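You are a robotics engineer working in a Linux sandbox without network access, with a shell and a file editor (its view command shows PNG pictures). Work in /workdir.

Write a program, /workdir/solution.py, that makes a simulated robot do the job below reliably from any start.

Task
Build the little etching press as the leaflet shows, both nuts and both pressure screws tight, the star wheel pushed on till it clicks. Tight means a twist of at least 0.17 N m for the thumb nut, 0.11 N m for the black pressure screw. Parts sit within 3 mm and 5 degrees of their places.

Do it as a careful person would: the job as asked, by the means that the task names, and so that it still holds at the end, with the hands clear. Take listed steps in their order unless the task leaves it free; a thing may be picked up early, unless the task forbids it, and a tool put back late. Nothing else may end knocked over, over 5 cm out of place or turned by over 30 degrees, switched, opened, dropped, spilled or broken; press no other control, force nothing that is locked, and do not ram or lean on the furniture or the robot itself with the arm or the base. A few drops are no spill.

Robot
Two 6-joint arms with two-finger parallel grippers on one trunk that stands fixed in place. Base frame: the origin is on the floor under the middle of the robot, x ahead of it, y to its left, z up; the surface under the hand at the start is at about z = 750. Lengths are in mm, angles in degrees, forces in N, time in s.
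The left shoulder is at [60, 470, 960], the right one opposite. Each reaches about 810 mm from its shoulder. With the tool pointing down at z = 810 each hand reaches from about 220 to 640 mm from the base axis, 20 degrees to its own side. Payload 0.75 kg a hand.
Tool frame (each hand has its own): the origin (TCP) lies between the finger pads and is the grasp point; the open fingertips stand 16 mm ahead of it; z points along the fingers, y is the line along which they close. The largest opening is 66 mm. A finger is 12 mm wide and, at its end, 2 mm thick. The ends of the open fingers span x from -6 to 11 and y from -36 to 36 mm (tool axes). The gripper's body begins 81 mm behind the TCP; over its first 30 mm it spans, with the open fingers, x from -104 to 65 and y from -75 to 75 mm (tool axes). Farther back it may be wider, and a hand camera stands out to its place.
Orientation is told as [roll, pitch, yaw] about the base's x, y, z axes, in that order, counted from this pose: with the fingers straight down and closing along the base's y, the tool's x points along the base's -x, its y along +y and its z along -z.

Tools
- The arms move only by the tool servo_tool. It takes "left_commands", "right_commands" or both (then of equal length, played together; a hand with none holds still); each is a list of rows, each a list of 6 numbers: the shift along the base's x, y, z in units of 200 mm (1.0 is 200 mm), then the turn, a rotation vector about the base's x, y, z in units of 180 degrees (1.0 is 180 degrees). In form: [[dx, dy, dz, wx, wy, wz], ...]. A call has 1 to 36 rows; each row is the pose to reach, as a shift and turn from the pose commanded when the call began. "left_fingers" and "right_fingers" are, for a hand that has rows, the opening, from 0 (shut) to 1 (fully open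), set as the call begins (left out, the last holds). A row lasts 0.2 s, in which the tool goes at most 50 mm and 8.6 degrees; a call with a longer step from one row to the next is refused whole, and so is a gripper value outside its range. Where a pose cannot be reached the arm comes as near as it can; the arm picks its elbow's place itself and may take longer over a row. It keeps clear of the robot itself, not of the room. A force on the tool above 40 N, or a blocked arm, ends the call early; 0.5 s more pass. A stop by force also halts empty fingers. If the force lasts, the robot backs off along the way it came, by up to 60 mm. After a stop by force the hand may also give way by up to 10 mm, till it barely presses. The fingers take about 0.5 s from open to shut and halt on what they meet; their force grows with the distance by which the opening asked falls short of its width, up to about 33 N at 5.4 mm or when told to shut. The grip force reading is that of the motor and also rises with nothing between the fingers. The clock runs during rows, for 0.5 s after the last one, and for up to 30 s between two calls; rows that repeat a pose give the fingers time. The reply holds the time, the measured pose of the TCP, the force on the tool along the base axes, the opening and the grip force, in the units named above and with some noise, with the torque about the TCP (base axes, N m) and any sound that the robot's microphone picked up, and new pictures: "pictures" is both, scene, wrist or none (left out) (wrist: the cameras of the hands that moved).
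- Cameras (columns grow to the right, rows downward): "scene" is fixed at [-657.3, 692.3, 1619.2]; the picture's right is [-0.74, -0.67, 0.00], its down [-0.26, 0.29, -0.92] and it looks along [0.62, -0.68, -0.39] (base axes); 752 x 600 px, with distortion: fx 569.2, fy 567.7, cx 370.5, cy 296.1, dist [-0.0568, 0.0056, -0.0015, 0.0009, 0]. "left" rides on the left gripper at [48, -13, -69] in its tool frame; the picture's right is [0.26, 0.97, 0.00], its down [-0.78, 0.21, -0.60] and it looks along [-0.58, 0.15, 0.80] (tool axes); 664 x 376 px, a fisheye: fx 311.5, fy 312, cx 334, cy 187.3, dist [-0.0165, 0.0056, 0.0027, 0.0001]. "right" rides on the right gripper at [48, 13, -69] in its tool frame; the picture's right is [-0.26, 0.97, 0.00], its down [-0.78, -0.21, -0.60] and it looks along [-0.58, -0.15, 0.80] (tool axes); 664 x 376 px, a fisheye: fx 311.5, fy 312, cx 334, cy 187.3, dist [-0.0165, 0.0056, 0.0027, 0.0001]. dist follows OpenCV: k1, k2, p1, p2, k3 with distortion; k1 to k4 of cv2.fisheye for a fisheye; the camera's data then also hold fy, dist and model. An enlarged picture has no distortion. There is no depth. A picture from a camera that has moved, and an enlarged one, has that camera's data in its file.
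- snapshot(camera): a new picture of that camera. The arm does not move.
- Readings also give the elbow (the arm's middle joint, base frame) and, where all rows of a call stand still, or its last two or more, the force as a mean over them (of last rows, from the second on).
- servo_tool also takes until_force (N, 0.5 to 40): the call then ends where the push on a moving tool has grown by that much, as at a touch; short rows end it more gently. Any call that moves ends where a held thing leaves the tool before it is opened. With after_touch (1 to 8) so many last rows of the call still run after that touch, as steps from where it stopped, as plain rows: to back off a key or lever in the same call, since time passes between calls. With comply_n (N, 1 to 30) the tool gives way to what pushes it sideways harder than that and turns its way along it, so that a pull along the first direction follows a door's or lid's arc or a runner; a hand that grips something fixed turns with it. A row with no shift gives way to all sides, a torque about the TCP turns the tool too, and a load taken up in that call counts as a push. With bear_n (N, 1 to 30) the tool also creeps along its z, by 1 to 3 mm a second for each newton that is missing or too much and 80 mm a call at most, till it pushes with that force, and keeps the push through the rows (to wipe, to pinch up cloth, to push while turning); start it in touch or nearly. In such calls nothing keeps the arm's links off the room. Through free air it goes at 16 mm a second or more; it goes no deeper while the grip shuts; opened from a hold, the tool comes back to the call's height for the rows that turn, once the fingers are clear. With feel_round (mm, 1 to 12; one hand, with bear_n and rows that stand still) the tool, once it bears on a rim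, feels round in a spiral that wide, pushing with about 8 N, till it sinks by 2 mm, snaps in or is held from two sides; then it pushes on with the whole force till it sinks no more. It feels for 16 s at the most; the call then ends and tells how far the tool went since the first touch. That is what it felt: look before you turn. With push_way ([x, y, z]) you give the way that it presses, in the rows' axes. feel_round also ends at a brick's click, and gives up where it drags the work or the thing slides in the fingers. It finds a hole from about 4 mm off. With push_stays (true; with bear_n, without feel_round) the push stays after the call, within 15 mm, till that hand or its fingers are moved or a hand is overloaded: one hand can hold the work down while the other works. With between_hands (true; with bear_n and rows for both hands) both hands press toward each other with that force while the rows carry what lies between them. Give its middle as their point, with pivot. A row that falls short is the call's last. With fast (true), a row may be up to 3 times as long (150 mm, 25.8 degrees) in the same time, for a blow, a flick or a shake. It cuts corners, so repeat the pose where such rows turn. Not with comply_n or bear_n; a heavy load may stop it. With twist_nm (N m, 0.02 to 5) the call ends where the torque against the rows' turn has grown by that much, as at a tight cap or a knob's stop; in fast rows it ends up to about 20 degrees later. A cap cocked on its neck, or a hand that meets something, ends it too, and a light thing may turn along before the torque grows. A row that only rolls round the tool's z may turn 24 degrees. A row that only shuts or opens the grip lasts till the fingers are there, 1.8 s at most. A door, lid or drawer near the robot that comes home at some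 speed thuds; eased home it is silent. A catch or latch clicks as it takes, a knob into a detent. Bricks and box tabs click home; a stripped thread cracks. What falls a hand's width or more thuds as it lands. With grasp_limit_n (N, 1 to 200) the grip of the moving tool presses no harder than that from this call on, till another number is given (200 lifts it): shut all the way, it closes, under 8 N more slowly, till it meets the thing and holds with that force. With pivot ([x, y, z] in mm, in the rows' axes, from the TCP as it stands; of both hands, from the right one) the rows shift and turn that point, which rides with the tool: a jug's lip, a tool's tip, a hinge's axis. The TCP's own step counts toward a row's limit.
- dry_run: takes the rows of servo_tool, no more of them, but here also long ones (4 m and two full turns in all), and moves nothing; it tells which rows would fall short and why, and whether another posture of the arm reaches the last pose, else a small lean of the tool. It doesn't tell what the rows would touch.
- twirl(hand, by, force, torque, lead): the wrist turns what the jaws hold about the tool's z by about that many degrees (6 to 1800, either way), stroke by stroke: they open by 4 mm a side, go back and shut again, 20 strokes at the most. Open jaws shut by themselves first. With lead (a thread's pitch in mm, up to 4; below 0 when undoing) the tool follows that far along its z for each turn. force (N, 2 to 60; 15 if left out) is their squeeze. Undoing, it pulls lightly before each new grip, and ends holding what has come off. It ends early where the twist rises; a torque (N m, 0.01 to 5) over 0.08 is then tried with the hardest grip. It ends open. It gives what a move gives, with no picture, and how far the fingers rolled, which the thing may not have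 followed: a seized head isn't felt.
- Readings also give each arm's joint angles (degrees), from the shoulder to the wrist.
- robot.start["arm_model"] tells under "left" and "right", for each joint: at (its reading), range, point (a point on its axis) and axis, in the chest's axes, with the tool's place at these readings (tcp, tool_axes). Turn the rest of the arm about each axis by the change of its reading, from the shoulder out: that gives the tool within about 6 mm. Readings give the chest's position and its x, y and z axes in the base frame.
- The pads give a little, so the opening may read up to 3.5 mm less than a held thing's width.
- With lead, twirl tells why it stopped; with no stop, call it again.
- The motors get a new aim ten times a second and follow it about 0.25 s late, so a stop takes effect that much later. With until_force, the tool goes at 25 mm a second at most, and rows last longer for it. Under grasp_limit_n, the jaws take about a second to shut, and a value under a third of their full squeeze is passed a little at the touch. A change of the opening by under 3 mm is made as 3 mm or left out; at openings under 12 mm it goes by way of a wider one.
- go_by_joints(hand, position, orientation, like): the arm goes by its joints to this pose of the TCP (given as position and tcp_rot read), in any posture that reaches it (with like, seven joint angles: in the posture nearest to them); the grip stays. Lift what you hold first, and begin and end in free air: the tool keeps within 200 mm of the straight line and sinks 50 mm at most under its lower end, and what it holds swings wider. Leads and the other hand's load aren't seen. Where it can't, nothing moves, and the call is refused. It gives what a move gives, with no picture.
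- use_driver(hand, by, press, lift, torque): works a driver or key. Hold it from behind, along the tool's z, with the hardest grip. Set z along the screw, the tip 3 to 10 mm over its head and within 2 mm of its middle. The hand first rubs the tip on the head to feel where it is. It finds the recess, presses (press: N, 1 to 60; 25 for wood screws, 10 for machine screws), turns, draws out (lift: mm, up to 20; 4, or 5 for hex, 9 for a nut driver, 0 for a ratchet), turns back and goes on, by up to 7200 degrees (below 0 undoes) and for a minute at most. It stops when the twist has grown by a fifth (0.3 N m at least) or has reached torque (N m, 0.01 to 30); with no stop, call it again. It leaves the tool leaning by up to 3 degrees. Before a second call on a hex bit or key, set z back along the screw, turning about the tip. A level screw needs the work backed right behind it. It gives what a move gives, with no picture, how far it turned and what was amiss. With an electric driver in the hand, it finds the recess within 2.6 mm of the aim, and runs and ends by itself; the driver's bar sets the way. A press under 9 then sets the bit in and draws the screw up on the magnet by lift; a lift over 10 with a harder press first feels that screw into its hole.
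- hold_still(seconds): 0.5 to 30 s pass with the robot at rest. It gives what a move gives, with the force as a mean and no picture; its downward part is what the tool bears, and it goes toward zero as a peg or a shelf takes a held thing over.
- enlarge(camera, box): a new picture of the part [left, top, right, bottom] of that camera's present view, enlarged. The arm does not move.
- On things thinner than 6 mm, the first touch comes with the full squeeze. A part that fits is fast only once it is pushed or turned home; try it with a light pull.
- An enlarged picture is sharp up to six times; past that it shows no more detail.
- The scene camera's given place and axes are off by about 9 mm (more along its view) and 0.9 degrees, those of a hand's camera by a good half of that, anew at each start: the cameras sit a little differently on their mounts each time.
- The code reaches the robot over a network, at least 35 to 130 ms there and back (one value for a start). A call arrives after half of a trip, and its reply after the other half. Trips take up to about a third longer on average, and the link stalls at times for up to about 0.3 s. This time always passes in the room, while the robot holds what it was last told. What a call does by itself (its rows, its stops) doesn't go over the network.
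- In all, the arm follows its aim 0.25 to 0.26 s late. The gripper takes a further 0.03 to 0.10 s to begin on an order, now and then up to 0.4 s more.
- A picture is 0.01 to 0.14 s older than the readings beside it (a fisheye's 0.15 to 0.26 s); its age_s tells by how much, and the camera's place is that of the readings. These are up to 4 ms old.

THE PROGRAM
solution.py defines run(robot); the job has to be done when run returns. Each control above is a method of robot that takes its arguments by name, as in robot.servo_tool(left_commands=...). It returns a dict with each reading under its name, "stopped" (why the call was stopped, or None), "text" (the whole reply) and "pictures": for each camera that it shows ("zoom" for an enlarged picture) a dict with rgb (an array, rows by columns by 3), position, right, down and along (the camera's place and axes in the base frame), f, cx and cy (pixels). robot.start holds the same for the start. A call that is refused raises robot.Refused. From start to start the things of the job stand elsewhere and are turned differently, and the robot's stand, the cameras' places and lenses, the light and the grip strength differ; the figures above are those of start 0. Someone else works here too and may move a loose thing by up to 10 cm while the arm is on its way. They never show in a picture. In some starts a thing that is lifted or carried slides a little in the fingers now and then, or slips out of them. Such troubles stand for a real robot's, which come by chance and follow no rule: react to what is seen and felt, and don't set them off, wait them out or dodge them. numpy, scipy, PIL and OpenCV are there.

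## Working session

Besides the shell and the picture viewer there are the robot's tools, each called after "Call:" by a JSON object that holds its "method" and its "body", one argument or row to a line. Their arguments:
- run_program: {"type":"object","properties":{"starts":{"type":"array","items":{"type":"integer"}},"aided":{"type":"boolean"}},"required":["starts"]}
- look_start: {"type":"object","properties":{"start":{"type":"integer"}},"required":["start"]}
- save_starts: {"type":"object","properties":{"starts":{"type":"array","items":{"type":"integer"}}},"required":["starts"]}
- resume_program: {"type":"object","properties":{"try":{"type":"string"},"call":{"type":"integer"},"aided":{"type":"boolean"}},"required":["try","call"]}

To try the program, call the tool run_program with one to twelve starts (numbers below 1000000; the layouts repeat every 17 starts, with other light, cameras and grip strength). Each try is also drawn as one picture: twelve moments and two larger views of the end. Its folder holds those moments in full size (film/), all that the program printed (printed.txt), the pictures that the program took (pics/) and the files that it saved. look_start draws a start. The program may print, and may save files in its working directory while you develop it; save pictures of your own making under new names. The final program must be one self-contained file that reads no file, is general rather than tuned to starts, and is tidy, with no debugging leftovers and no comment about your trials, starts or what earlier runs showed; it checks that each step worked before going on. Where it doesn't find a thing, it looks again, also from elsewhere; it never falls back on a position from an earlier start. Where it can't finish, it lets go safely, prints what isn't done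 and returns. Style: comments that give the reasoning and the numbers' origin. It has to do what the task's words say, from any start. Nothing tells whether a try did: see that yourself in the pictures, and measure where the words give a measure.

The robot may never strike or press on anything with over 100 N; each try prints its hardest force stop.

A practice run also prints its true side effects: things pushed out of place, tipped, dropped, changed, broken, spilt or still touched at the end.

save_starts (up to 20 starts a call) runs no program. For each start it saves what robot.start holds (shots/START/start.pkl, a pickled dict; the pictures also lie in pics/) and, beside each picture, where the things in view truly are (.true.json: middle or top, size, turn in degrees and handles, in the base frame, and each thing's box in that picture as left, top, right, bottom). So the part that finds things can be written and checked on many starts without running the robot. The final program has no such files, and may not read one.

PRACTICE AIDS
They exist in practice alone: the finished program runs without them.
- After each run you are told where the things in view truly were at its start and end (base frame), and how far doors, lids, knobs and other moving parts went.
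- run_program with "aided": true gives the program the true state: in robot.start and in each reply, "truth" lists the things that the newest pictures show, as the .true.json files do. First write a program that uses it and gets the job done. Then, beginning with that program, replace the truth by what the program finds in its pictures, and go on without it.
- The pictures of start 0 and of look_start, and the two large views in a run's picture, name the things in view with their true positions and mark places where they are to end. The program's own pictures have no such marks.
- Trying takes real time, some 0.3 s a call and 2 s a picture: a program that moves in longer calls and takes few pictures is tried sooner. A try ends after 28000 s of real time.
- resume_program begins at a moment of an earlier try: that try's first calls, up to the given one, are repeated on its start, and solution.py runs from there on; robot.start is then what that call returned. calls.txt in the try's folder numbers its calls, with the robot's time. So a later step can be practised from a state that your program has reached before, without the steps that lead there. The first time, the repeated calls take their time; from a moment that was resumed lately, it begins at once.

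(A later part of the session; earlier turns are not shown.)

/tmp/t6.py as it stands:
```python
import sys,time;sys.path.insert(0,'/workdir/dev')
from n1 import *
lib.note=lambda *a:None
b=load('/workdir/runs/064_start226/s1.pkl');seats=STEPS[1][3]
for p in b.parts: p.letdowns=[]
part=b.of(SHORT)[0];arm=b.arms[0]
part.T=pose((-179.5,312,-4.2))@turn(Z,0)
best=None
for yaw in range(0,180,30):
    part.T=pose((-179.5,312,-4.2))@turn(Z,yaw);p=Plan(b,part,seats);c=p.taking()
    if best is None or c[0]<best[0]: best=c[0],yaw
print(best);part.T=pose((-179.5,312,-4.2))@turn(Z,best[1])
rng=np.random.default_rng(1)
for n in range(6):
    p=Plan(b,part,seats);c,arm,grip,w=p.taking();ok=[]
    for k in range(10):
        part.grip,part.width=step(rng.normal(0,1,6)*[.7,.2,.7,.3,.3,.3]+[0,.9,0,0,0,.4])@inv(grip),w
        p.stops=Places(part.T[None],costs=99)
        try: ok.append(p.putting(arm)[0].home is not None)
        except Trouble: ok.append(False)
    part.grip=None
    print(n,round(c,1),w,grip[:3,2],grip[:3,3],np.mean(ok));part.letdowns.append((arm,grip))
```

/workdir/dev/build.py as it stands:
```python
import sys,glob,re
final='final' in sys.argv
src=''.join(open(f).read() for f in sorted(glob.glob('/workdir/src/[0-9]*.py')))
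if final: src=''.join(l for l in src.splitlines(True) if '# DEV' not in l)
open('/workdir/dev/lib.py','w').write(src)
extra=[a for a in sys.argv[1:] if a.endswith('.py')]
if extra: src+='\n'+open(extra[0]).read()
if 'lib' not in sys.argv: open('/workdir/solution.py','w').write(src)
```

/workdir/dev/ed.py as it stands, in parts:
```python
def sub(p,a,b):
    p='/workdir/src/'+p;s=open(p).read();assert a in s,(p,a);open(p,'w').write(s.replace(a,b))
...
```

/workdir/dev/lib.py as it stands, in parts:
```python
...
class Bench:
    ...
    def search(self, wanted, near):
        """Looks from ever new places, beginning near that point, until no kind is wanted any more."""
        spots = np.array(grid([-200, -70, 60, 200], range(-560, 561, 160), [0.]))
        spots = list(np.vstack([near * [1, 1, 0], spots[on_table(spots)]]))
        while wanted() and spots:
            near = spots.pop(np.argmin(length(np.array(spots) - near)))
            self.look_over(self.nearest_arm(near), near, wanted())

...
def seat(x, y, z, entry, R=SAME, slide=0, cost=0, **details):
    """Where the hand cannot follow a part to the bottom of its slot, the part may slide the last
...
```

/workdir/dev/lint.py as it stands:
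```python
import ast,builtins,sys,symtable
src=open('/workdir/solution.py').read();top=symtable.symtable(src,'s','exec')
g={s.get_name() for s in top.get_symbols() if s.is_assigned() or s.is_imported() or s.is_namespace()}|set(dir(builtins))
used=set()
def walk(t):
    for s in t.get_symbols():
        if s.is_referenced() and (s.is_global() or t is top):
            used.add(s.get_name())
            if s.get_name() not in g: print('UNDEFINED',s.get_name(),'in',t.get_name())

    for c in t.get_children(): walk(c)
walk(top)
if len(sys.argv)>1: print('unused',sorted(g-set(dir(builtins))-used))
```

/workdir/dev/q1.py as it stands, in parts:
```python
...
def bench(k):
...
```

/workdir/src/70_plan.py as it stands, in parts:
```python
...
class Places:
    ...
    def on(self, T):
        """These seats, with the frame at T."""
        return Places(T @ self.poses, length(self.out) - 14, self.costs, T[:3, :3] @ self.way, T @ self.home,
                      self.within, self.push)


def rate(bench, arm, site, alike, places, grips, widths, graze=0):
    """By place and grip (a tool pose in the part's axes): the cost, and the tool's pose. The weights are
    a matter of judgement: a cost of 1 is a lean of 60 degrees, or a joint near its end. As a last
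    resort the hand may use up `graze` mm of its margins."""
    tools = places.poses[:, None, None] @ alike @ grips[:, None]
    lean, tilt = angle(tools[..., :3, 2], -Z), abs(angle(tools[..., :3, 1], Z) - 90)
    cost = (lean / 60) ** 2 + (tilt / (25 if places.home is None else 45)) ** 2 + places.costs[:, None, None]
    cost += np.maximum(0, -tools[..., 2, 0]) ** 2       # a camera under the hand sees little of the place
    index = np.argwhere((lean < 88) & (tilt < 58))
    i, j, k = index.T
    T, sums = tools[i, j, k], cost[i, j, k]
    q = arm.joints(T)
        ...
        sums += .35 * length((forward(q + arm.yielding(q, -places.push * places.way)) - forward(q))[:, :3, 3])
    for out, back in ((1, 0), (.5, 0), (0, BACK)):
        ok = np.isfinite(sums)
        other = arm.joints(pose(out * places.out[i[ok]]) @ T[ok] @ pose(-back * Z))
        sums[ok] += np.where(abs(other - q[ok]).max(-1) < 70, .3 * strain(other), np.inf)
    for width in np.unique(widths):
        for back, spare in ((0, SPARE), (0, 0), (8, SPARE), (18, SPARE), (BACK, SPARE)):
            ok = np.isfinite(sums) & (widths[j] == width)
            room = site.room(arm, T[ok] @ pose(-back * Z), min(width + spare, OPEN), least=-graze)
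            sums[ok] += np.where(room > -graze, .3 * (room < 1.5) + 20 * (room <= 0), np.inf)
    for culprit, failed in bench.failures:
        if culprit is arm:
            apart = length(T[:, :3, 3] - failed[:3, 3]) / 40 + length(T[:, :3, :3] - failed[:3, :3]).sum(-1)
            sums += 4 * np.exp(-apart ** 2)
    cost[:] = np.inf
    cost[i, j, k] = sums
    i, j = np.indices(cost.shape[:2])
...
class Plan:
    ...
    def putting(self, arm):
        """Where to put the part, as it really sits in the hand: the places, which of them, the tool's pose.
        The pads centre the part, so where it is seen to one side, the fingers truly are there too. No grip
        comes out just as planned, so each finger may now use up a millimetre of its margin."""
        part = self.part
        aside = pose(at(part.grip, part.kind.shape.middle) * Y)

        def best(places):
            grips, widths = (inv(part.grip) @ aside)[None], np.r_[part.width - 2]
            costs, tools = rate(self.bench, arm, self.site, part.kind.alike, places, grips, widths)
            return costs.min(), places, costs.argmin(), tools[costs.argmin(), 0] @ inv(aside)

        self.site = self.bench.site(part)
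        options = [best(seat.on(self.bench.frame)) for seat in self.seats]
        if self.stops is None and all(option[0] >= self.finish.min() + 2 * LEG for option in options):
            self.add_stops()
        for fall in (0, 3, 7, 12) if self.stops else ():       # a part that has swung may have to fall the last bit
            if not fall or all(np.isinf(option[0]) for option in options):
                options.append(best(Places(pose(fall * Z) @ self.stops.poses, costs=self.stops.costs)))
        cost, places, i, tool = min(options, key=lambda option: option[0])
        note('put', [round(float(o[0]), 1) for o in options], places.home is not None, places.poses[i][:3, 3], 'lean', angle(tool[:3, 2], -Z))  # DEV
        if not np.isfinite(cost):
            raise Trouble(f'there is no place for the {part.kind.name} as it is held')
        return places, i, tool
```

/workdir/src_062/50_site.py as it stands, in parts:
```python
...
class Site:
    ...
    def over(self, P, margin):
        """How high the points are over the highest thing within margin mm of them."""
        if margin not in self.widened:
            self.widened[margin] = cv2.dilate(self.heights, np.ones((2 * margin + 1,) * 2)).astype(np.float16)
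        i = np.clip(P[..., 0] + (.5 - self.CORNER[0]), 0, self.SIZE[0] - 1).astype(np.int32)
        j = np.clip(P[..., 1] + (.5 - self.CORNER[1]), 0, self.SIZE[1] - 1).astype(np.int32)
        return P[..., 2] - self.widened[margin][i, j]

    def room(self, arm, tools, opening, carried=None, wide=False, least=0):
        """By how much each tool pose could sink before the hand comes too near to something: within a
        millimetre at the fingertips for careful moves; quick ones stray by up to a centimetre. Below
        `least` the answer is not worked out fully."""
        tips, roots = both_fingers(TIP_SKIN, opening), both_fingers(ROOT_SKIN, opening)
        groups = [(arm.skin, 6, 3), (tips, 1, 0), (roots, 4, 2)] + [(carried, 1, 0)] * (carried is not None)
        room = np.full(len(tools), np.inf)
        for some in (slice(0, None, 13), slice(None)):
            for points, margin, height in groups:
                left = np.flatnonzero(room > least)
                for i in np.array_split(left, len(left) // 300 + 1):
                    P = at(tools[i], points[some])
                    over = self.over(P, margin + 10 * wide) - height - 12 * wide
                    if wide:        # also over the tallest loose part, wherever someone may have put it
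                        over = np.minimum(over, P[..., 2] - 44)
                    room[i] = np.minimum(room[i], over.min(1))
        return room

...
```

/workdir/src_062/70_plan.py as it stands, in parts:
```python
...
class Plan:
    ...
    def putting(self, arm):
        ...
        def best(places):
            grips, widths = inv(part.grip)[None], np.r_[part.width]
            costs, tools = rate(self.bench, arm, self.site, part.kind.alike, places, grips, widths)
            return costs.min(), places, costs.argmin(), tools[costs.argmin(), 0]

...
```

```bash
cd /workdir/dev; cat > /tmp/e.py <<'E'
from ed import *
sub('70_plan.py','''        The pads centre the part, so where it is seen to one side, the fingers truly are there too. No grip
        comes out just as planned, so each finger may now use up a millimetre of its margin."""
''','''        The pads centre the part, so where it is seen to one side, the fingers truly are there too."""
''')
sub('70_plan.py','np.r_[part.width - 2]','np.r_[part.width]')
sub('70_plan.py','''        def best(places):
''','''        def best(places, slack=0):
''')
sub('70_plan.py','''part.kind.alike, places, grips, widths)
            return costs.min(), places''','''part.kind.alike, places, grips, widths, slack=slack)
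            return costs.min(), places''')
sub('70_plan.py','''        options = [best(seat.on(self.bench.frame)) for seat in self.seats]
''','''        for slack in (0, 1):        # no grip comes out just as planned, so it may need a millimetre of the margins
            options = [best(seat.on(self.bench.frame), slack) for seat in self.seats]
            if any(np.isfinite(option[0]) for option in options):
                break
''')
sub('70_plan.py','grips, widths, graze=0):','grips, widths, graze=0, slack=0):')
sub('70_plan.py','least=-graze)','least=-graze, slack=slack)')
sub('70_plan.py','''    resort the hand may use up `graze` mm of its margins."""''','''    resort the hand may come `graze` mm lower than its margins allow."""''')
sub('50_site.py','wide=False, least=0):','wide=False, least=0, slack=0):')
sub('50_site.py','''        `least` the answer is not worked out fully."""''','''        `least` the answer is not worked out fully; `slack` mm are taken off the margins."""''')
sub('50_site.py','self.over(P, margin + 10 * wide) - height - 12 * wide','self.over(P, margin + 10 * wide - slack) - height - 12 * wide + slack')
E
PYTHONPATH=. python /tmp/e.py && python build.py lib; PYTHONPATH=.:$PYTHONPATH python /tmp/t6.py
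```

```text
(np.float64(21.658192062294304), 60)
0 21.7 28.0 [ 0.7  0.  -0.7] [-21.5   0.   14.5] 0.9
1 22.0 28.0 [ 0.8  0.  -0.6] [-18.9   0.   17.4] 1.0
2 26.7 28.0 [ 0.7  0.  -0.7] [-21.5   0.   14.5] 0.9
3 27.0 28.0 [ 0.8  0.  -0.6] [-18.9   0.   17.4] 1.0
4 29.3 28.0 [ 0.7  0.  -0.7] [-18.1   0.   18.1] 0.5
5 31.7 28.0 [ 0.7  0.  -0.7] [-21.5   0.   14.5] 1.0
```

```bash
cd /workdir; cat > dev/stats.py <<'E'
import glob,re,sys,collections
for pat in sys.argv[1:]:
  for f in sorted(glob.glob('/workdir/runs/%s_start*/notes.txt'%pat)):
    takes=0;tr=[];out=[];t=0
    for l in open(f):
        if '| take ' in l: takes+=1
        if 'TROUBLE' in l: tr.append(re.sub(r'the (left|right) arm was stopped: stopped in row \d+ \(\w+ hand\): ','',l.split('TROUBLE')[1].strip())[:38])
        m=re.search(r'SAVED ([a-z].*?) \d+ \d+ t (\S+) (\S+)',l)
        if m:
            t=max(float(m[2]),float(m[3]))
            if takes>2 or tr: out.append('%s x%d %s'%(m[1],takes,dict(collections.Counter(tr)) or ''))
            takes=0;tr=[]
    if takes or tr: out.append('UNFINISHED x%d %s'%(takes,dict(collections.Counter(tr))))
    n=int(f.split('start')[1].split('/')[0])
    print(f.split('/')[3],'L%d'%(n%17),int(t),'; '.join(out))
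E
python dev/stats.py 054 055 | cut -c1-420; cd dev; python build.py; python lint.py
```

```text
054_start119 L0 3011 far short block x4 {'the short bearing block is not where i': 1}; bed x3 {'the held thing left the tool; the comm': 1}; near tall block x2 {'the tall bearing block lies otherwise ': 1}; far pressure screw x1 {'the pressure screw does not go in': 3}; near pressure screw x1 {'the pressure screw does not go in': 1}
054_start120 L1 3318 crosshead x3 {'the held thing left the tool; the comm': 1}; far thumb nut x2 {'the held thing left the tool; the comm': 1}; far pressure screw x2 {'the pressure screw does not go in': 4}
054_start121 L2 2538 far tall block x1 {'the tall bearing block does not go in': 1}; far thumb nut x2 {'the held thing left the tool; the comm': 1}; far pressure screw x1 {'the pressure screw does not go in': 1}
054_start122 L3 2149 far pressure screw x2 {'the pressure screw is not where it was': 1, 'the pressure screw does not go in': 1}
054_start123 L4 2445 
054_start124 L5 2811 
054_start125 L6 2129 
054_start126 L7 2487 far thumb nut x2 {'the thumb nut lies otherwise than was ': 1}
054_start127 L8 2186 
054_start128 L9 2351 
054_start129 L10 2464 crosshead x2 {'the crosshead does not go in': 1}; far pressure screw x1 {'the pressure screw does not go in': 1}; star wheel x3 
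054_start130 L11 3055 bed x17 ; far thumb nut x4 {'the thumb nut is not where it was': 1, 'the fingers do not get to their place': 1}
055_start131 L12 2339 star wheel x2 {'there is no way to bring the star whee': 1}
055_start132 L13 2279 
055_start133 L14 2318 
055_start134 L15 2336 right guide roller x2 {'the guide roller lies otherwise than w': 1}
055_start135 L16 2769 near thumb nut x2 {'the thumb nut lies otherwise than was ': 1}
055_start136 L0 2649 lower roller x2 {'the lower roller is not where it was': 1}; near pressure screw x1 {'the pressure screw does not go in': 1}
055_start137 L1 2725 near pressure screw x2 {'the pressure screw is not where it was': 1}; last look at bed and felt x0 {'the felt cannot be made out': 1}
055_start140 L4 2371 
055_start141 L5 2860 right guide roller x3 
055_start145 L9 2369 bed x3 
055_start153 L0 2687 near tall block x2 {'the tall bearing block lies otherwise ': 1}
055_start157 L4 2314 near thumb nut x2 {'the thumb nut is not where it was': 1}
```

Call:
{"method": "run_program", "body": {
  "starts": [228,229,230,231,232,233,237,238,239,242,243,260]
}}

```text
start 228: the program crashed; ended at 392 s after 240 calls; force stops 0; side effects: none; picture: runs/065_start228/film.png
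truly, at the start (base frame, mm): short bearing block middle [351.0, 79.0, 766.0], turned 121.0 degrees; tall bearing block middle [328.0, -115.0, 773.0], turned 153.0 degrees; guide roller middle [380.0, 290.0, 775.0], turned -90.0 degrees; short bearing block middle [452.0, 241.0, 766.0], turned -20.0 degrees; tall bearing block middle [413.0, -409.0, 773.0], turned -33.0 degrees; guide roller middle [380.0, 355.0, 775.0], turned -90.0 degrees; lower roller middle [385.0, 200.0, 782.0], turned -90.0 degrees; long-shafted roller middle [385.0, -200.0, 782.0], turned -90.0 degrees; little press bed middle [510.0, 280.0, 773.0], turned -90.0 degrees; felt pad middle [285.0, 0.0, 772.0], turned -90.0 degrees; crosshead middle [400.0, -295.0, 773.0], turned -90.0 degrees; thumb nut middle [522.0, -430.0, 759.0], turned 13.0 degrees; thumb nut middle [326.0, -365.0, 767.0], turned 139.0 degrees; black pressure screw middle [229.0, -479.0, 764.0], turned 84.0 degrees; black pressure screw middle [486.0, -349.0, 774.0], turned -50.0 degrees; little star wheel middle [512.0, -245.0, 778.0], turned -90.0 degrees
truly, at the end (base frame, mm): tall bearing block middle [328.0, -115.0, 773.0], turned 153.0 degrees; guide roller middle [380.0, 290.0, 775.0], turned -90.0 degrees; short bearing block middle [494.0, 0.0, 782.0], turned -90.0 degrees; tall bearing block middle [413.0, -409.0, 773.0], turned -33.0 degrees; guide roller middle [380.0, 355.0, 775.0], turned -90.0 degrees; lower roller middle [385.0, 200.0, 782.0], turned -90.0 degrees; long-shafted roller middle [384.0, -200.0, 782.0], turned -90.0 degrees; little press bed middle [510.0, 280.0, 773.0], turned -90.0 degrees; felt pad middle [285.0, 0.0, 772.0], turned -90.0 degrees; crosshead middle [400.0, -295.0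, 773.0], turned -90.0 degrees; thumb nut middle [522.0, -430.0, 759.0], turned 13.0 degrees; thumb nut middle [326.0, -365.0, 767.0], turned 139.0 degrees; black pressure screw middle [229.0, -479.0, 764.0], turned 84.0 degrees; black pressure screw middle [485.0, -350.0, 775.0], turned -139.0 degrees; little star wheel middle [512.0, -245.0, 778.0], turned -90.0 degrees; little press frame middle [455.0, 0.0, 825.0], turned -90.0 degrees
Traceback (most recent call last):
  File "solution.py", line 2580, in run
    note('SAVED', _, len(STEPS) - len(steps), devaid.save(bench, 's%d' % (len(STEPS) - len(steps))), 't', bench.arms[0].reply['t'], bench.arms[1].reply['t'], 'MB', devaid.memory())  # DEV
                                              ~~~~~~~~~~~^^^^^^^^^^^^^^^^^^^^^^^^^^^^^^^^^^^^^^^^^^
  File "/workdir/dev/devaid.py", line 36, in save
    pickle.dump(st,open(name+'.pkl','wb'));return r.n
    ~~~~~~~~~~~^^^^^^^^^^^^^^^^^^^^^^^^^^^
_pickle.PicklingError: Can't pickle <class '<run_path>.Arm'>: import of module '<run_path>' failed

start 229: the program crashed; ended at 938 s after 606 calls; force stops 0; side effects: none; picture: runs/065_start229/film.png
truly, at the start (base frame, mm): short bearing block middle [405.0, 246.0, 766.0], turned 46.0 degrees; tall bearing block middle [257.0, -260.0, 773.0], turned -129.0 degrees; guide roller middle [380.0, 390.0, 775.0], turned -90.0 degrees; short bearing block middle [284.0, 451.0, 766.0], turned 25.0 degrees; tall bearing block middle [412.0, -258.0, 773.0], turned -35.0 degrees; guide roller middle [380.0, 455.0, 775.0], turned -90.0 degrees; lower roller middle [385.0, 300.0, 782.0], turned -90.0 degrees; long-shafted roller middle [384.0, -100.0, 782.0], turned -90.0 degrees; little press bed middle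 [510.0, 380.0, 773.0], turned -90.0 degrees; felt pad middle [285.0, 100.0, 772.0], turned -90.0 degrees; crosshead middle [400.0, -195.0, 773.0], turned -90.0 degrees; thumb nut middle [330.0, 3.0, 767.0], turned 143.0 degrees; thumb nut middle [246.0, -75.0, 767.0], turned -72.0 degrees; black pressure screw middle [286.0, -185.0, 774.0], turned -176.0 degrees; black pressure screw middle [499.0, -257.0, 774.0], turned -179.0 degrees; little star wheel middle [512.0, -145.0, 778.0], turned -90.0 degrees
truly, at the end (base frame, mm): short bearing block middle [416.0, 99.0, 782.0], turned -90.0 degrees; tall bearing block middle [494.0, 100.0, 852.0], turned -90.0 degrees; guide roller middle [455.0, 172.0, 799.0], turned -90.0 degrees; short bearing block middle [495.0, 99.0, 782.0], turned 90.0 degrees; tall bearing block middle [412.0, -258.0, 773.0], turned -35.0 degrees; guide roller middle [454.0, 27.0, 799.0], turned 90.0 degrees; lower roller middle [454.0, 99.0, 792.0], turned -90.0 degrees; long-shafted roller middle [443.0, 100.0, 835.0], turned -90.0 degrees; little press bed middle [456.0, 100.0, 811.0], turned -92.0 degrees; felt pad middle [456.0, 100.0, 818.0], turned 88.0 degrees; crosshead middle [400.0, -195.0, 773.0], turned -90.0 degrees; thumb nut middle [330.0, 3.0, 767.0], turned 143.0 degrees; thumb nut middle [246.0, -75.0, 767.0], turned -72.0 degrees; black pressure screw middle [285.0, -183.0, 775.0], turned 94.0 degrees; black pressure screw middle [499.0, -256.0, 775.0], turned 91.0 degrees; little star wheel middle [512.0, -145.0, 778.0], turned -90.0 degrees
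Traceback (most recent call last):
  File "solution.py", line 2580, in run
    note('SAVED', _, len(STEPS) - len(steps), devaid.save(bench, 's%d' % (len(STEPS) - len(steps))), 't', bench.arms[0].reply['t'], bench.arms[1].reply['t'], 'MB', devaid.memory())  # DEV
                                              ~~~~~~~~~~~^^^^^^^^^^^^^^^^^^^^^^^^^^^^^^^^^^^^^^^^^^
  File "/workdir/dev/devaid.py", line 36, in save
    pickle.dump(st,open(name+'.pkl','wb'));return r.n
    ~~~~~~~~~~~^^^^^^^^^^^^^^^^^^^^^^^^^^^
_pickle.PicklingError: Can't pickle <class '<run_path>.Arm'>: import of module '<run_path>' failed

start 230: the program crashed; ended at 912 s after 567 calls; force stops 0; side effects: none; picture: runs/065_start230/film.png
truly, at the start (base frame, mm): short bearing block middle [414.0, 277.0, 766.0], turned 147.0 degrees; tall bearing block middle [327.0, 32.0, 773.0], turned -133.0 degrees; guide roller middle [430.0, 440.0, 775.0], turned -90.0 degrees; short bearing block middle [468.0, 542.0, 766.0], turned -141.0 degrees; tall bearing block middle [287.0, 232.0, 772.0], turned -179.0 degrees; guide roller middle [430.0, 505.0, 775.0], turned -90.0 degrees; lower roller middle [435.0, 350.0, 782.0], turned -90.0 degrees; long-shafted roller middle [434.0, -50.0, 782.0], turned -90.0 degrees; little press bed middle [560.0, 430.0, 773.0], turned -90.0 degrees; felt pad middle [335.0, 150.0, 772.0], turned -90.0 degrees; crosshead middle [450.0, -145.0, 773.0], turned -90.0 degrees; thumb nut middle [385.0, 48.0, 767.0], turned -178.0 degrees; thumb nut middle [329.0, -282.0, 762.0], turned 178.0 degrees; black pressure screw middle [315.0, -155.0, 774.0], turned -71.0 degrees; black pressure screw middle [710.0, -212.0, 760.0], turned -72.0 degrees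; little star wheel middle [562.0, -95.0, 778.0], turned -90.0 degrees
truly, at the end (base frame, mm): short bearing block middle [466.0, 150.0, 782.0], turned 90.0 degrees; tall bearing block middle [466.0, 150.0, 852.0], turned 90.0 degrees; guide roller middle [505.0, 77.0, 799.0], turned 90.0 degrees; tall bearing block middle [544.0, 150.0, 852.0], turned -89.0 degrees; guide roller middle [506.0, 221.0, 799.0], turned -90.0 degrees; lower roller middle [505.0, 150.0, 792.0], turned 90.0 degrees; long-shafted roller middle [495.0, 149.0, 835.0], turned -90.0 degrees; little press bed middle [506.0, 149.0, 811.0], turned 91.0 degrees; felt pad middle [505.0, 150.0, 818.0], turned -90.0 degrees; crosshead middle [505.0, 150.0, 873.0], turned 90.0 degrees; thumb nut middle [385.0, 48.0, 767.0], turned -178.0 degrees; thumb nut middle [329.0, -282.0, 762.0], turned 178.0 degrees; black pressure screw middle [317.0, -154.0, 775.0], turned 15.0 degrees; black pressure screw middle [710.0, -212.0, 760.0], turned -72.0 degrees; little star wheel middle [562.0, -95.0, 778.0], turned -90.0 degrees; little press frame middle [505.0, 150.0, 825.0], turned -90.0 degrees
Traceback (most recent call last):
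  File "solution.py", line 2580, in run
    note('SAVED', _, len(STEPS) - len(steps), devaid.save(bench, 's%d' % (len(STEPS) - len(steps))), 't', bench.arms[0].reply['t'], bench.arms[1].reply['t'], 'MB', devaid.memory())  # DEV
                                              ~~~~~~~~~~~^^^^^^^^^^^^^^^^^^^^^^^^^^^^^^^^^^^^^^^^^^
  File "/workdir/dev/devaid.py", line 36, in save
    pickle.dump(st,open(name+'.pkl','wb'));return r.n
    ~~~~~~~~~~~^^^^^^^^^^^^^^^^^^^^^^^^^^^
_pickle.PicklingError: Can't pickle <class '<run_path>.Arm'>: import of module '<run_path>' failed

start 231: the program crashed; ended at 894 s after 569 calls; force stops 0; side effects: none; picture: runs/065_start231/film.png
truly, at the start (base frame, mm): short bearing block middle [349.0, 241.0, 766.0], turned 136.0 degrees; tall bearing block middle [289.0, -69.0, 773.0], turned -107.0 degrees; guide roller middle [430.0, 440.0, 775.0], turned -90.0 degrees; short bearing block middle [343.0, 445.0, 766.0], turned -84.0 degrees; tall bearing block middle [483.0, -288.0, 759.0], turned -42.0 degrees; guide roller middle [430.0, 505.0, 775.0], turned -90.0 degrees; lower roller middle [435.0, 350.0, 782.0], turned -90.0 degrees; long-shafted roller middle [434.0, -50.0, 782.0], turned -90.0 degrees; little press bed middle [560.0, 430.0, 773.0], turned -90.0 degrees; felt pad middle [335.0, 150.0, 772.0], turned -90.0 degrees; crosshead middle [450.0, -145.0, 773.0], turned -90.0 degrees; thumb nut middle [394.0, -244.0, 767.0], turned -174.0 degrees; thumb nut middle [345.0, -171.0, 767.0], turned -115.0 degrees; black pressure screw middle [349.0, 37.0, 774.0], turned 141.0 degrees; black pressure screw middle [533.0, -80.0, 774.0], turned -103.0 degrees; little star wheel middle [600.0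, -241.0, 778.0], turned 175.0 degrees
truly, at the end (base frame, mm): short bearing block middle [466.0, 149.0, 782.0], turned -90.0 degrees; tall bearing block middle [544.0, 149.0, 852.0], turned -90.0 degrees; guide roller middle [506.0, 77.0, 799.0], turned 90.0 degrees; tall bearing block middle [466.0, 150.0, 852.0], turned 90.0 degrees; guide roller middle [505.0, 221.0, 799.0], turned -90.0 degrees; lower roller middle [506.0, 150.0, 792.0], turned -90.0 degrees; long-shafted roller middle [495.0, 150.0, 835.0], turned -90.0 degrees; little press bed middle [505.0, 149.0, 811.0], turned 91.0 degrees; felt pad middle [505.0, 151.0, 818.0], turned -89.0 degrees; crosshead middle [450.0, -145.0, 773.0], turned -90.0 degrees; thumb nut middle [394.0, -244.0, 767.0], turned -174.0 degrees; thumb nut middle [345.0, -171.0, 767.0], turned -115.0 degrees; black pressure screw middle [350.0, 39.0, 775.0], turned 52.0 degrees; black pressure screw middle [535.0, -80.0, 775.0], turned -15.0 degrees; little star wheel middle [600.0, -241.0, 778.0], turned 175.0 degrees; little press frame middle [505.0, 150.0, 825.0], turned -90.0 degrees
Traceback (most recent call last):
  File "solution.py", line 2580, in run
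    note('SAVED', _, len(STEPS) - len(steps), devaid.save(bench, 's%d' % (len(STEPS) - len(steps))), 't', bench.arms[0].reply['t'], bench.arms[1].reply['t'], 'MB', devaid.memory())  # DEV
                                              ~~~~~~~~~~~^^^^^^^^^^^^^^^^^^^^^^^^^^^^^^^^^^^^^^^^^^
  File "/workdir/dev/devaid.py", line 36, in save
    pickle.dump(st,open(name+'.pkl','wb'));return r.n
    ~~~~~~~~~~~^^^^^^^^^^^^^^^^^^^^^^^^^^^
_pickle.PicklingError: Can't pickle <class '<run_path>.Arm'>: import of module '<run_path>' failed

start 232: the program crashed; ended at 1066 s after 662 calls; force stops 0; side effects: none; picture: runs/065_start232/film.png
truly, at the start (base frame, mm): short bearing block middle [338.0, 270.0, 766.0], turned -14.0 degrees; tall bearing block middle [313.0, 11.0, 773.0], turned 149.0 degrees; guide roller middle [380.0, 440.0, 775.0], turned -90.0 degrees; short bearing block middle [274.0, 496.0, 766.0], turned 4.0 degrees; tall bearing block middle [254.0, -38.0, 773.0], turned 74.0 degrees; guide roller middle [380.0, 505.0, 775.0], turned -90.0 degrees; lower roller middle [385.0, 350.0, 782.0], turned -90.0 degrees; long-shafted roller middle [385.0, -50.0, 782.0], turned -90.0 degrees; little press bed middle [510.0, 430.0, 773.0], turned -90.0 degrees; felt pad middle [285.0, 150.0, 772.0], turned -90.0 degrees; crosshead middle [400.0, -145.0, 773.0], turned -90.0 degrees; thumb nut middle [312.0, -289.0, 757.0], turned 78.0 degrees; thumb nut middle [398.0, -283.0, 757.0], turned 173.0 degrees; black pressure screw middle [439.0, -292.0, 764.0], turned -88.0 degrees; black pressure screw middle [485.0, -207.0, 775.0], turned 79.0 degrees; little star wheel middle [512.0, -95.0, 778.0], turned -90.0 degrees
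truly, at the end (base frame, mm): tall bearing block middle [494.0, 150.0, 852.0], turned 91.0 degrees; guide roller middle [456.0, 78.0, 799.0], turned 90.0 degrees; short bearing block middle [416.0, 149.0, 782.0], turned 90.0 degrees; tall bearing block middle [416.0, 150.0, 852.0], turned -90.0 degrees; guide roller middle [456.0, 222.0, 799.0], turned -90.0 degrees; lower roller middle [455.0, 149.0, 792.0], turned -90.0 degrees; long-shafted roller middle [445.0, 150.0, 835.0], turned -90.0 degrees; little press bed middle [455.0, 150.0, 811.0], turned -90.0 degrees; felt pad middle [454.0, 150.0, 818.0], turned 90.0 degrees; crosshead middle [455.0, 149.0, 873.0], turned -90.0 degrees; thumb nut middle [312.0, -289.0, 757.0], turned 78.0 degrees; thumb nut middle [398.0, -283.0, 757.0], turned 173.0 degrees; black pressure screw middle [439.0, -292.0, 764.0], turned -88.0 degrees; black pressure screw middle [485.0, -207.0, 775.0], turned 79.0 degrees; little star wheel middle [512.0, -95.0, 778.0], turned -90.0 degrees; little press frame middle [455.0, 150.0, 825.0], turned -90.0 degrees
Traceback (most recent call last):
  File "solution.py", line 2580, in run
    note('SAVED', _, len(STEPS) - len(steps), devaid.save(bench, 's%d' % (len(STEPS) - len(steps))), 't', bench.arms[0].reply['t'], bench.arms[1].reply['t'], 'MB', devaid.memory())  # DEV
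                                              ~~~~~~~~~~~^^^^^^^^^^^^^^^^^^^^^^^^^^^^^^^^^^^^^^^^^^
  File "/workdir/dev/devaid.py", line 36, in save
    pickle.dump(st,open(name+'.pkl','wb'));return r.n
    ~~~~~~~~~~~^^^^^^^^^^^^^^^^^^^^^^^^^^^
_pickle.PicklingError: Can't pickle <class '<run_path>.Arm'>: import of module '<run_path>' failed

start 233: the program crashed; ended at 999 s after 652 calls; force stops 0; side effects: none; picture: runs/065_start233/film.png
truly, at the start (base frame, mm): short bearing block middle [259.0, 266.0, 766.0], turned -32.0 degrees; tall bearing block middle [383.0, -142.0, 773.0], turned -178.0 degrees; guide roller middle [380.0, 390.0, 775.0], turned -90.0 degrees; short bearing block middle [428.0, 503.0, 766.0], turned -149.0 degrees; tall bearing block middle [295.0, -17.0, 773.0], turned -90.0 degrees; guide roller middle [380.0, 455.0, 775.0], turned -90.0 degrees; lower roller middle [385.0, 300.0, 782.0], turned -90.0 degrees; long-shafted roller middle [385.0, -100.0, 782.0], turned -90.0 degrees; little press bed middle [510.0, 380.0, 773.0], turned -90.0 degrees; felt pad middle [285.0, 100.0, 772.0], turned -90.0 degrees; crosshead middle [400.0, -195.0, 773.0], turned -90.0 degrees; thumb nut middle [328.0, -267.0, 767.0], turned 27.0 degrees; thumb nut middle [266.0, -276.0, 767.0], turned -47.0 degrees; black pressure screw middle [273.0, -169.0, 774.0], turned 43.0 degrees; black pressure screw middle [484.0, -282.0, 774.0], turned 42.0 degrees; little star wheel middle [512.0, -145.0, 778.0], turned -90.0 degrees
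truly, at the end (base frame, mm): short bearing block middle [416.0, 100.0, 782.0], turned 90.0 degrees; tall bearing block middle [416.0, 100.0, 852.0], turned -90.0 degrees; guide roller middle [456.0, 28.0, 799.0], turned 89.0 degrees; tall bearing block middle [494.0, 100.0, 852.0], turned 90.0 degrees; guide roller middle [455.0, 172.0, 799.0], turned -90.0 degrees; lower roller middle [456.0, 100.0, 792.0], turned 90.0 degrees; long-shafted roller middle [445.0, 100.0, 835.0], turned -90.0 degrees; little press bed middle [455.0, 99.0, 811.0], turned -91.0 degrees; felt pad middle [455.0, 100.0, 818.0], turned 90.0 degrees; crosshead middle [454.0, 101.0, 873.0], turned -90.0 degrees; thumb nut middle [328.0, -267.0, 767.0], turned 27.0 degrees; thumb nut middle [266.0, -276.0, 767.0], turned -47.0 degrees; black pressure screw middle [271.0, -167.0, 775.0], turned 132.0 degrees; black pressure screw middle [483.0, -281.0, 774.0], turned 131.0 degrees; little star wheel middle [512.0, -145.0, 778.0], turned -90.0 degrees; little press frame middle [455.0, 100.0, 825.0], turned -90.0 degrees
Traceback (most recent call last):
  File "solution.py", line 2580, in run
    note('SAVED', _, len(STEPS) - len(steps), devaid.save(bench, 's%d' % (len(STEPS) - len(steps))), 't', bench.arms[0].reply['t'], bench.arms[1].reply['t'], 'MB', devaid.memory())  # DEV
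                                              ~~~~~~~~~~~^^^^^^^^^^^^^^^^^^^^^^^^^^^^^^^^^^^^^^^^^^
  File "/workdir/dev/devaid.py", line 36, in save
    pickle.dump(st,open(name+'.pkl','wb'));return r.n
    ~~~~~~~~~~~^^^^^^^^^^^^^^^^^^^^^^^^^^^
_pickle.PicklingError: Can't pickle <class '<run_path>.Arm'>: import of module '<run_path>' failed

start 237: the program crashed; ended at 481 s after 275 calls; force stops 0; side effects: none; picture: runs/065_start237/film.png
truly, at the start (base frame, mm): short bearing block middle [346.0, 129.0, 766.0], turned 123.0 degrees; tall bearing block middle [428.0, -400.0, 773.0], turned -147.0 degrees; guide roller middle [480.0, 290.0, 775.0], turned -90.0 degrees; short bearing block middle [361.0, 351.0, 766.0], turned -114.0 degrees; tall bearing block middle [347.0, -415.0, 772.0], turned 87.0 degrees; guide roller middle [480.0, 355.0, 775.0], turned -90.0 degrees; lower roller middle [485.0, 200.0, 782.0], turned -90.0 degrees; long-shafted roller middle [485.0, -200.0, 782.0], turned -90.0 degrees; little press bed middle [610.0, 280.0, 773.0], turned -90.0 degrees; felt pad middle [385.0, 0.0, 772.0], turned -90.0 degrees; crosshead middle [500.0, -295.0, 773.0], turned -90.0 degrees; thumb nut middle [374.0, -272.0, 767.0], turned -117.0 degrees; black pressure screw middle [345.0, -316.0, 774.0], turned 83.0 degrees; black pressure screw middle [576.0, -362.0, 774.0], turned 32.0 degrees; little star wheel middle [666.0, -335.0, 778.0], turned 89.0 degrees; little press work board middle [500.0, 0.0, 763.0], turned -90.0 degrees
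truly, at the end (base frame, mm): short bearing block middle [594.0, 0.0, 782.0], turned 90.0 degrees; tall bearing block middle [428.0, -400.0, 773.0], turned -147.0 degrees; guide roller middle [480.0, 290.0, 775.0], turned -90.0 degrees; short bearing block middle [361.0, 351.0, 766.0], turned -115.0 degrees; tall bearing block middle [347.0, -415.0, 772.0], turned 87.0 degrees; guide roller middle [480.0, 355.0, 775.0], turned -90.0 degrees; lower roller middle [485.0, 200.0, 782.0], turned -90.0 degrees; long-shafted roller middle [485.0, -200.0, 782.0], turned -90.0 degrees; little press bed middle [610.0, 280.0, 773.0], turned -90.0 degrees; felt pad middle [385.0, 0.0, 772.0], turned -90.0 degrees; crosshead middle [500.0, -295.0, 773.0], turned -90.0 degrees; thumb nut middle [374.0, -272.0, 767.0], turned -117.0 degrees; thumb nut middle [613.0, -430.0, 759.0], turned 102.0 degrees; black pressure screw middle [488.0, -137.0, 771.0], turned 99.0 degrees; black pressure screw middle [578.0, -361.0, 775.0], turned 25.0 degrees; little star wheel middle [666.0, -335.0, 778.0], turned 89.0 degrees
Traceback (most recent call last):
  File "solution.py", line 2580, in run
    note('SAVED', _, len(STEPS) - len(steps), devaid.save(bench, 's%d' % (len(STEPS) - len(steps))), 't', bench.arms[0].reply['t'], bench.arms[1].reply['t'], 'MB', devaid.memory())  # DEV
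                                              ~~~~~~~~~~~^^^^^^^^^^^^^^^^^^^^^^^^^^^^^^^^^^^^^^^^^^
  File "/workdir/dev/devaid.py", line 36, in save
    pickle.dump(st,open(name+'.pkl','wb'));return r.n
    ~~~~~~~~~~~^^^^^^^^^^^^^^^^^^^^^^^^^^^
_pickle.PicklingError: Can't pickle <class '<run_path>.Arm'>: import of module '<run_path>' failed

start 238: the program crashed; ended at 483 s after 293 calls; force stops 0; side effects: none; picture: runs/065_start238/film.png
truly, at the start (base frame, mm): short bearing block middle [449.0, 49.0, 766.0], turned -59.0 degrees; tall bearing block middle [352.0, 3.0, 773.0], turned 55.0 degrees; guide roller middle [480.0, 190.0, 775.0], turned -90.0 degrees; short bearing block middle [378.0, 246.0, 766.0], turned 168.0 degrees; tall bearing block middle [437.0, -532.0, 763.0], turned 170.0 degrees; guide roller middle [480.0, 255.0, 775.0], turned -90.0 degrees; lower roller middle [485.0, 100.0, 782.0], turned -90.0 degrees; long-shafted roller middle [485.0, -300.0, 782.0], turned -90.0 degrees; little press bed middle [610.0, 180.0, 773.0], turned -90.0 degrees; felt pad middle [385.0, -100.0, 772.0], turned -90.0 degrees; crosshead middle [500.0, -395.0, 773.0], turned -90.0 degrees; thumb nut middle [363.0, -420.0, 767.0], turned 47.0 degrees; thumb nut middle [365.0, -319.0, 767.0], turned 104.0 degrees; black pressure screw middle [417.0, -415.0, 774.0], turned 58.0 degrees; black pressure screw middle [594.0, -508.0, 774.0], turned 44.0 degrees; little star wheel middle [612.0, -345.0, 778.0], turned -90.0 degrees
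truly, at the end (base frame, mm): short bearing block middle [594.0, -100.0, 782.0], turned 90.0 degrees; tall bearing block middle [352.0, 3.0, 773.0], turned 55.0 degrees; guide roller middle [480.0, 190.0, 775.0], turned -90.0 degrees; short bearing block middle [378.0, 246.0, 766.0], turned 168.0 degrees; tall bearing block middle [437.0, -532.0, 763.0], turned 170.0 degrees; guide roller middle [480.0, 255.0, 775.0], turned -90.0 degrees; lower roller middle [485.0, 100.0, 782.0], turned -90.0 degrees; long-shafted roller middle [484.0, -300.0, 782.0], turned -90.0 degrees; little press bed middle [610.0, 180.0, 773.0], turned -90.0 degrees; felt pad middle [385.0, -100.0, 772.0], turned -90.0 degrees; crosshead middle [500.0, -395.0, 773.0], turned -90.0 degrees; thumb nut middle [363.0, -420.0, 767.0], turned 47.0 degrees; thumb nut middle [365.0, -319.0, 767.0], turned 104.0 degrees; black pressure screw middle [419.0, -415.0, 775.0], turned -14.0 degrees; black pressure screw middle [425.0, -219.0, 774.0], turned -90.0 degrees; little star wheel middle [612.0, -345.0, 778.0], turned -90.0 degrees
Traceback (most recent call last):
  File "solution.py", line 2580, in run
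    note('SAVED', _, len(STEPS) - len(steps), devaid.save(bench, 's%d' % (len(STEPS) - len(steps))), 't', bench.arms[0].reply['t'], bench.arms[1].reply['t'], 'MB', devaid.memory())  # DEV
                                              ~~~~~~~~~~~^^^^^^^^^^^^^^^^^^^^^^^^^^^^^^^^^^^^^^^^^^
  File "/workdir/dev/devaid.py", line 36, in save
    pickle.dump(st,open(name+'.pkl','wb'));return r.n
    ~~~~~~~~~~~^^^^^^^^^^^^^^^^^^^^^^^^^^^
_pickle.PicklingError: Can't pickle <class '<run_path>.Arm'>: import of module '<run_path>' failed

start 239: the program ran to its end; ended at 732 s after 450 calls; force stops 0; side effects: none; picture: runs/065_start239/film.png
truly, at the start (base frame, mm): short bearing block middle [370.0, 195.0, 766.0], turned -117.0 degrees; tall bearing block middle [418.0, -37.0, 773.0], turned -103.0 degrees; guide roller middle [480.0, 340.0, 775.0], turned -90.0 degrees; short bearing block middle [549.0, 464.0, 766.0], turned -176.0 degrees; tall bearing block middle [404.0, -283.0, 773.0], turned -76.0 degrees; guide roller middle [480.0, 405.0, 775.0], turned -90.0 degrees; lower roller middle [485.0, 250.0, 782.0], turned -90.0 degrees; long-shafted roller middle [485.0, -150.0, 782.0], turned -90.0 degrees; little press bed middle [610.0, 330.0, 773.0], turned -90.0 degrees; felt pad middle [385.0, 50.0, 772.0], turned -90.0 degrees; crosshead middle [500.0, -245.0, 773.0], turned -90.0 degrees; thumb nut middle [442.0, 46.0, 767.0], turned 15.0 degrees; thumb nut middle [353.0, -42.0, 767.0], turned -89.0 degrees; black pressure screw middle [383.0, -128.0, 774.0], turned -119.0 degrees; black pressure screw middle [670.0, -283.0, 774.0], turned 73.0 degrees; little star wheel middle [612.0, -195.0, 778.0], turned -90.0 degrees
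truly, at the end (base frame, mm): short bearing block middle [594.0, 50.0, 782.0], turned 90.0 degrees; tall bearing block middle [418.0, -37.0, 773.0], turned -103.0 degrees; guide roller middle [480.0, 340.0, 775.0], turned -90.0 degrees; short bearing block middle [516.0, 50.0, 782.0], turned -90.0 degrees; tall bearing block middle [404.0, -283.0, 773.0], turned -76.0 degrees; guide roller middle [480.0, 405.0, 775.0], turned -90.0 degrees; lower roller middle [555.0, 50.0, 792.0], turned 90.0 degrees; long-shafted roller middle [485.0, -150.0, 782.0], turned -90.0 degrees; little press bed middle [610.0, 330.0, 773.0], turned -90.0 degrees; felt pad middle [385.0, 50.0, 772.0], turned -90.0 degrees; crosshead middle [500.0, -245.0, 773.0], turned -90.0 degrees; thumb nut middle [442.0, 46.0, 767.0], turned 15.0 degrees; thumb nut middle [353.0, -42.0, 767.0], turned -89.0 degrees; black pressure screw middle [382.0, -127.0, 775.0], turned 151.0 degrees; little star wheel middle [612.0, -195.0, 778.0], turned -90.0 degrees
truly, parts that move: wet room sliding door slides from 0 (shut) to 1060 (open) mm: 1060 at the start, 1060 to 1060 on the way, 1060 at the end
Stopped, as the guide roller is not in place. Not done: right guide roller, left guide roller, bed, felt, long-shafted roller, far tall block, near tall block, crosshead, far thumb nut, near thumb nut, look at bed and felt, far pressure screw, near pressure screw, star wheel, last look at bed and felt

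start 242: the program crashed; ended at 481 s after 307 calls; force stops 0; side effects: none; picture: runs/065_start242/film.png
truly, at the start (base frame, mm): short bearing block middle [316.0, -9.0, 766.0], turned 178.0 degrees; tall bearing block middle [307.0, -431.0, 773.0], turned 57.0 degrees; guide roller middle [430.0, 140.0, 775.0], turned -90.0 degrees; short bearing block middle [418.0, 288.0, 756.0], turned 82.0 degrees; tall bearing block middle [404.0, -174.0, 773.0], turned 118.0 degrees; guide roller middle [430.0, 205.0, 775.0], turned -90.0 degrees; lower roller middle [435.0, 50.0, 782.0], turned -90.0 degrees; long-shafted roller middle [435.0, -350.0, 782.0], turned -90.0 degrees; little press bed middle [560.0, 130.0, 773.0], turned -90.0 degrees; felt pad middle [335.0, -150.0, 772.0], turned -90.0 degrees; crosshead middle [450.0, -445.0, 773.0], turned -90.0 degrees; thumb nut middle [383.0, -278.0, 767.0], turned 75.0 degrees; thumb nut middle [306.0, -507.0, 767.0], turned -109.0 degrees; black pressure screw middle [277.0, -574.0, 764.0], turned -144.0 degrees; black pressure screw middle [482.0, -561.0, 766.0], turned -158.0 degrees; little star wheel middle [562.0, -395.0, 778.0], turned -90.0 degrees
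truly, at the end (base frame, mm): short bearing block middle [544.0, -150.0, 782.0], turned -90.0 degrees; tall bearing block middle [307.0, -431.0, 773.0], turned 56.0 degrees; guide roller middle [430.0, 140.0, 775.0], turned -90.0 degrees; short bearing block middle [466.0, -150.0, 782.0], turned 90.0 degrees; tall bearing block middle [404.0, -174.0, 773.0], turned 118.0 degrees; guide roller middle [430.0, 205.0, 775.0], turned -90.0 degrees; lower roller middle [435.0, 50.0, 782.0], turned -90.0 degrees; long-shafted roller middle [434.0, -350.0, 782.0], turned -90.0 degrees; little press bed middle [560.0, 130.0, 773.0], turned -90.0 degrees; felt pad middle [335.0, -150.0, 772.0], turned -90.0 degrees; crosshead middle [450.0, -445.0, 773.0], turned -90.0 degrees; thumb nut middle [383.0, -278.0, 767.0], turned 75.0 degrees; thumb nut middle [306.0, -507.0, 767.0], turned -109.0 degrees; black pressure screw middle [277.0, -574.0, 764.0], turned -144.0 degrees; black pressure screw middle [482.0, -561.0, 766.0], turned -158.0 degrees; little star wheel middle [562.0, -395.0, 778.0], turned -90.0 degrees
Traceback (most recent call last):
  File "solution.py", line 2580, in run
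    note('SAVED', _, len(STEPS) - len(steps), devaid.save(bench, 's%d' % (len(STEPS) - len(steps))), 't', bench.arms[0].reply['t'], bench.arms[1].reply['t'], 'MB', devaid.memory())  # DEV
                                              ~~~~~~~~~~~^^^^^^^^^^^^^^^^^^^^^^^^^^^^^^^^^^^^^^^^^^
  File "/workdir/dev/devaid.py", line 36, in save
    pickle.dump(st,open(name+'.pkl','wb'));return r.n
    ~~~~~~~~~~~^^^^^^^^^^^^^^^^^^^^^^^^^^^
_pickle.PicklingError: Can't pickle <class '<run_path>.Arm'>: import of module '<run_path>' failed

start 243: the program ran to its end; ended at 1788 s after 1247 calls; force stops 0; side effects: none; picture: runs/065_start243/film.png
truly, at the start (base frame, mm): short bearing block middle [343.0, 143.0, 766.0], turned -9.0 degrees; tall bearing block middle [365.0, -444.0, 759.0], turned 39.0 degrees; guide roller middle [480.0, 290.0, 775.0], turned -90.0 degrees; short bearing block middle [371.0, 341.0, 766.0], turned -78.0 degrees; tall bearing block middle [469.0, -155.0, 773.0], turned 23.0 degrees; guide roller middle [480.0, 355.0, 775.0], turned -90.0 degrees; lower roller middle [485.0, 200.0, 782.0], turned -90.0 degrees; long-shafted roller middle [484.0, -200.0, 782.0], turned -90.0 degrees; little press bed middle [610.0, 280.0, 773.0], turned -90.0 degrees; felt pad middle [385.0, 0.0, 772.0], turned -90.0 degrees; crosshead middle [500.0, -295.0, 773.0], turned -90.0 degrees; thumb nut middle [458.0, -397.0, 767.0], turned 167.0 degrees; thumb nut middle [441.0, -110.0, 767.0], turned 156.0 degrees; black pressure screw middle [625.0, -423.0, 774.0], turned -124.0 degrees; black pressure screw middle [575.0, -150.0, 774.0], turned -91.0 degrees; little star wheel middle [632.0, -332.0, 778.0], turned -178.0 degrees
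truly, at the end (base frame, mm): short bearing block middle [594.0, 0.0, 794.0], turned 90.0 degrees; tall bearing block middle [365.0, -444.0, 759.0], turned 39.0 degrees; guide roller middle [480.0, 290.0, 775.0], turned -90.0 degrees; short bearing block middle [594.0, 0.0, 782.0], turned -90.0 degrees; tall bearing block middle [469.0, -155.0, 773.0], turned 23.0 degrees; guide roller middle [480.0, 355.0, 775.0], turned -90.0 degrees; lower roller middle [485.0, 200.0, 782.0], turned -90.0 degrees; long-shafted roller middle [484.0, -200.0, 782.0], turned -90.0 degrees; little press bed middle [610.0, 280.0, 773.0], turned -90.0 degrees; felt pad middle [385.0, 0.0, 772.0], turned -90.0 degrees; crosshead middle [500.0, -295.0, 773.0], turned -90.0 degrees; thumb nut middle [458.0, -397.0, 767.0], turned 167.0 degrees; thumb nut middle [441.0, -110.0, 767.0], turned 156.0 degrees; black pressure screw middle [371.0, -135.0, 774.0], turned -149.0 degrees; black pressure screw middle [577.0, -150.0, 775.0], turned -2.0 degrees; little star wheel middle [632.0, -332.0, 778.0], turned -178.0 degrees
Stopped, as the short bearing block is nowhere to be seen. Not done: near short block, lower roller, right guide roller, left guide roller, bed, felt, long-shafted roller, far tall block, near tall block, crosshead, far thumb nut, near thumb nut, look at bed and felt, far pressure screw, near pressure screw, star wheel, last look at bed and felt

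start 260: the program crashed; ended at 612 s after 377 calls; force stops 0; side effects: none; picture: runs/065_start260/film.png
truly, at the start (base frame, mm): short bearing block middle [343.0, 143.0, 766.0], turned -9.0 degrees; tall bearing block middle [366.0, -443.0, 759.0], turned 39.0 degrees; guide roller middle [480.0, 290.0, 775.0], turned -90.0 degrees; short bearing block middle [371.0, 341.0, 766.0], turned -78.0 degrees; tall bearing block middle [469.0, -155.0, 773.0], turned 23.0 degrees; guide roller middle [480.0, 355.0, 775.0], turned -90.0 degrees; lower roller middle [485.0, 200.0, 782.0], turned -90.0 degrees; long-shafted roller middle [485.0, -200.0, 782.0], turned -90.0 degrees; little press bed middle [610.0, 280.0, 773.0], turned -90.0 degrees; felt pad middle [385.0, 0.0, 772.0], turned -90.0 degrees; crosshead middle [500.0, -295.0, 773.0], turned -90.0 degrees; thumb nut middle [458.0, -397.0, 767.0], turned 167.0 degrees; thumb nut middle [441.0, -110.0, 767.0], turned 156.0 degrees; black pressure screw middle [626.0, -423.0, 774.0], turned -124.0 degrees; black pressure screw middle [576.0, -150.0, 774.0], turned -91.0 degrees; little star wheel middle [632.0, -332.0, 778.0], turned -178.0 degrees
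truly, at the end (base frame, mm): short bearing block middle [594.0, 0.0, 782.0], turned 91.0 degrees; guide roller middle [480.0, 290.0, 775.0], turned -90.0 degrees; short bearing block middle [516.0, 0.0, 782.0], turned -90.0 degrees; tall bearing block middle [469.0, -155.0, 773.0], turned 23.0 degrees; guide roller middle [556.0, -72.0, 799.0], turned 90.0 degrees; lower roller middle [556.0, 0.0, 792.0], turned -90.0 degrees; long-shafted roller middle [485.0, -200.0, 782.0], turned -90.0 degrees; little press bed middle [610.0, 280.0, 773.0], turned -90.0 degrees; felt pad middle [385.0, 0.0, 772.0], turned -90.0 degrees; crosshead middle [500.0, -295.0, 773.0], turned -90.0 degrees; thumb nut middle [458.0, -397.0, 767.0], turned 167.0 degrees; thumb nut middle [441.0, -110.0, 767.0], turned 156.0 degrees; black pressure screw middle [381.0, -128.0, 774.0], turned 30.0 degrees; black pressure screw middle [578.0, -150.0, 775.0], turned -2.0 degrees; little star wheel middle [632.0, -332.0, 778.0], turned -178.0 degrees; little press frame middle [555.0, 0.0, 825.0], turned -90.0 degrees
Traceback (most recent call last):
  File "solution.py", line 2580, in run
    note('SAVED', _, len(STEPS) - len(steps), devaid.save(bench, 's%d' % (len(STEPS) - len(steps))), 't', bench.arms[0].reply['t'], bench.arms[1].reply['t'], 'MB', devaid.memory())  # DEV
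                                              ~~~~~~~~~~~^^^^^^^^^^^^^^^^^^^^^^^^^^^^^^^^^^^^^^^^^^
  File "/workdir/dev/devaid.py", line 36, in save
    pickle.dump(st,open(name+'.pkl','wb'));return r.n
    ~~~~~~~~~~~^^^^^^^^^^^^^^^^^^^^^^^^^^^
_pickle.PicklingError: Can't pickle <class '<run_path>.Arm'>: import of module '<run_path>' failed
```

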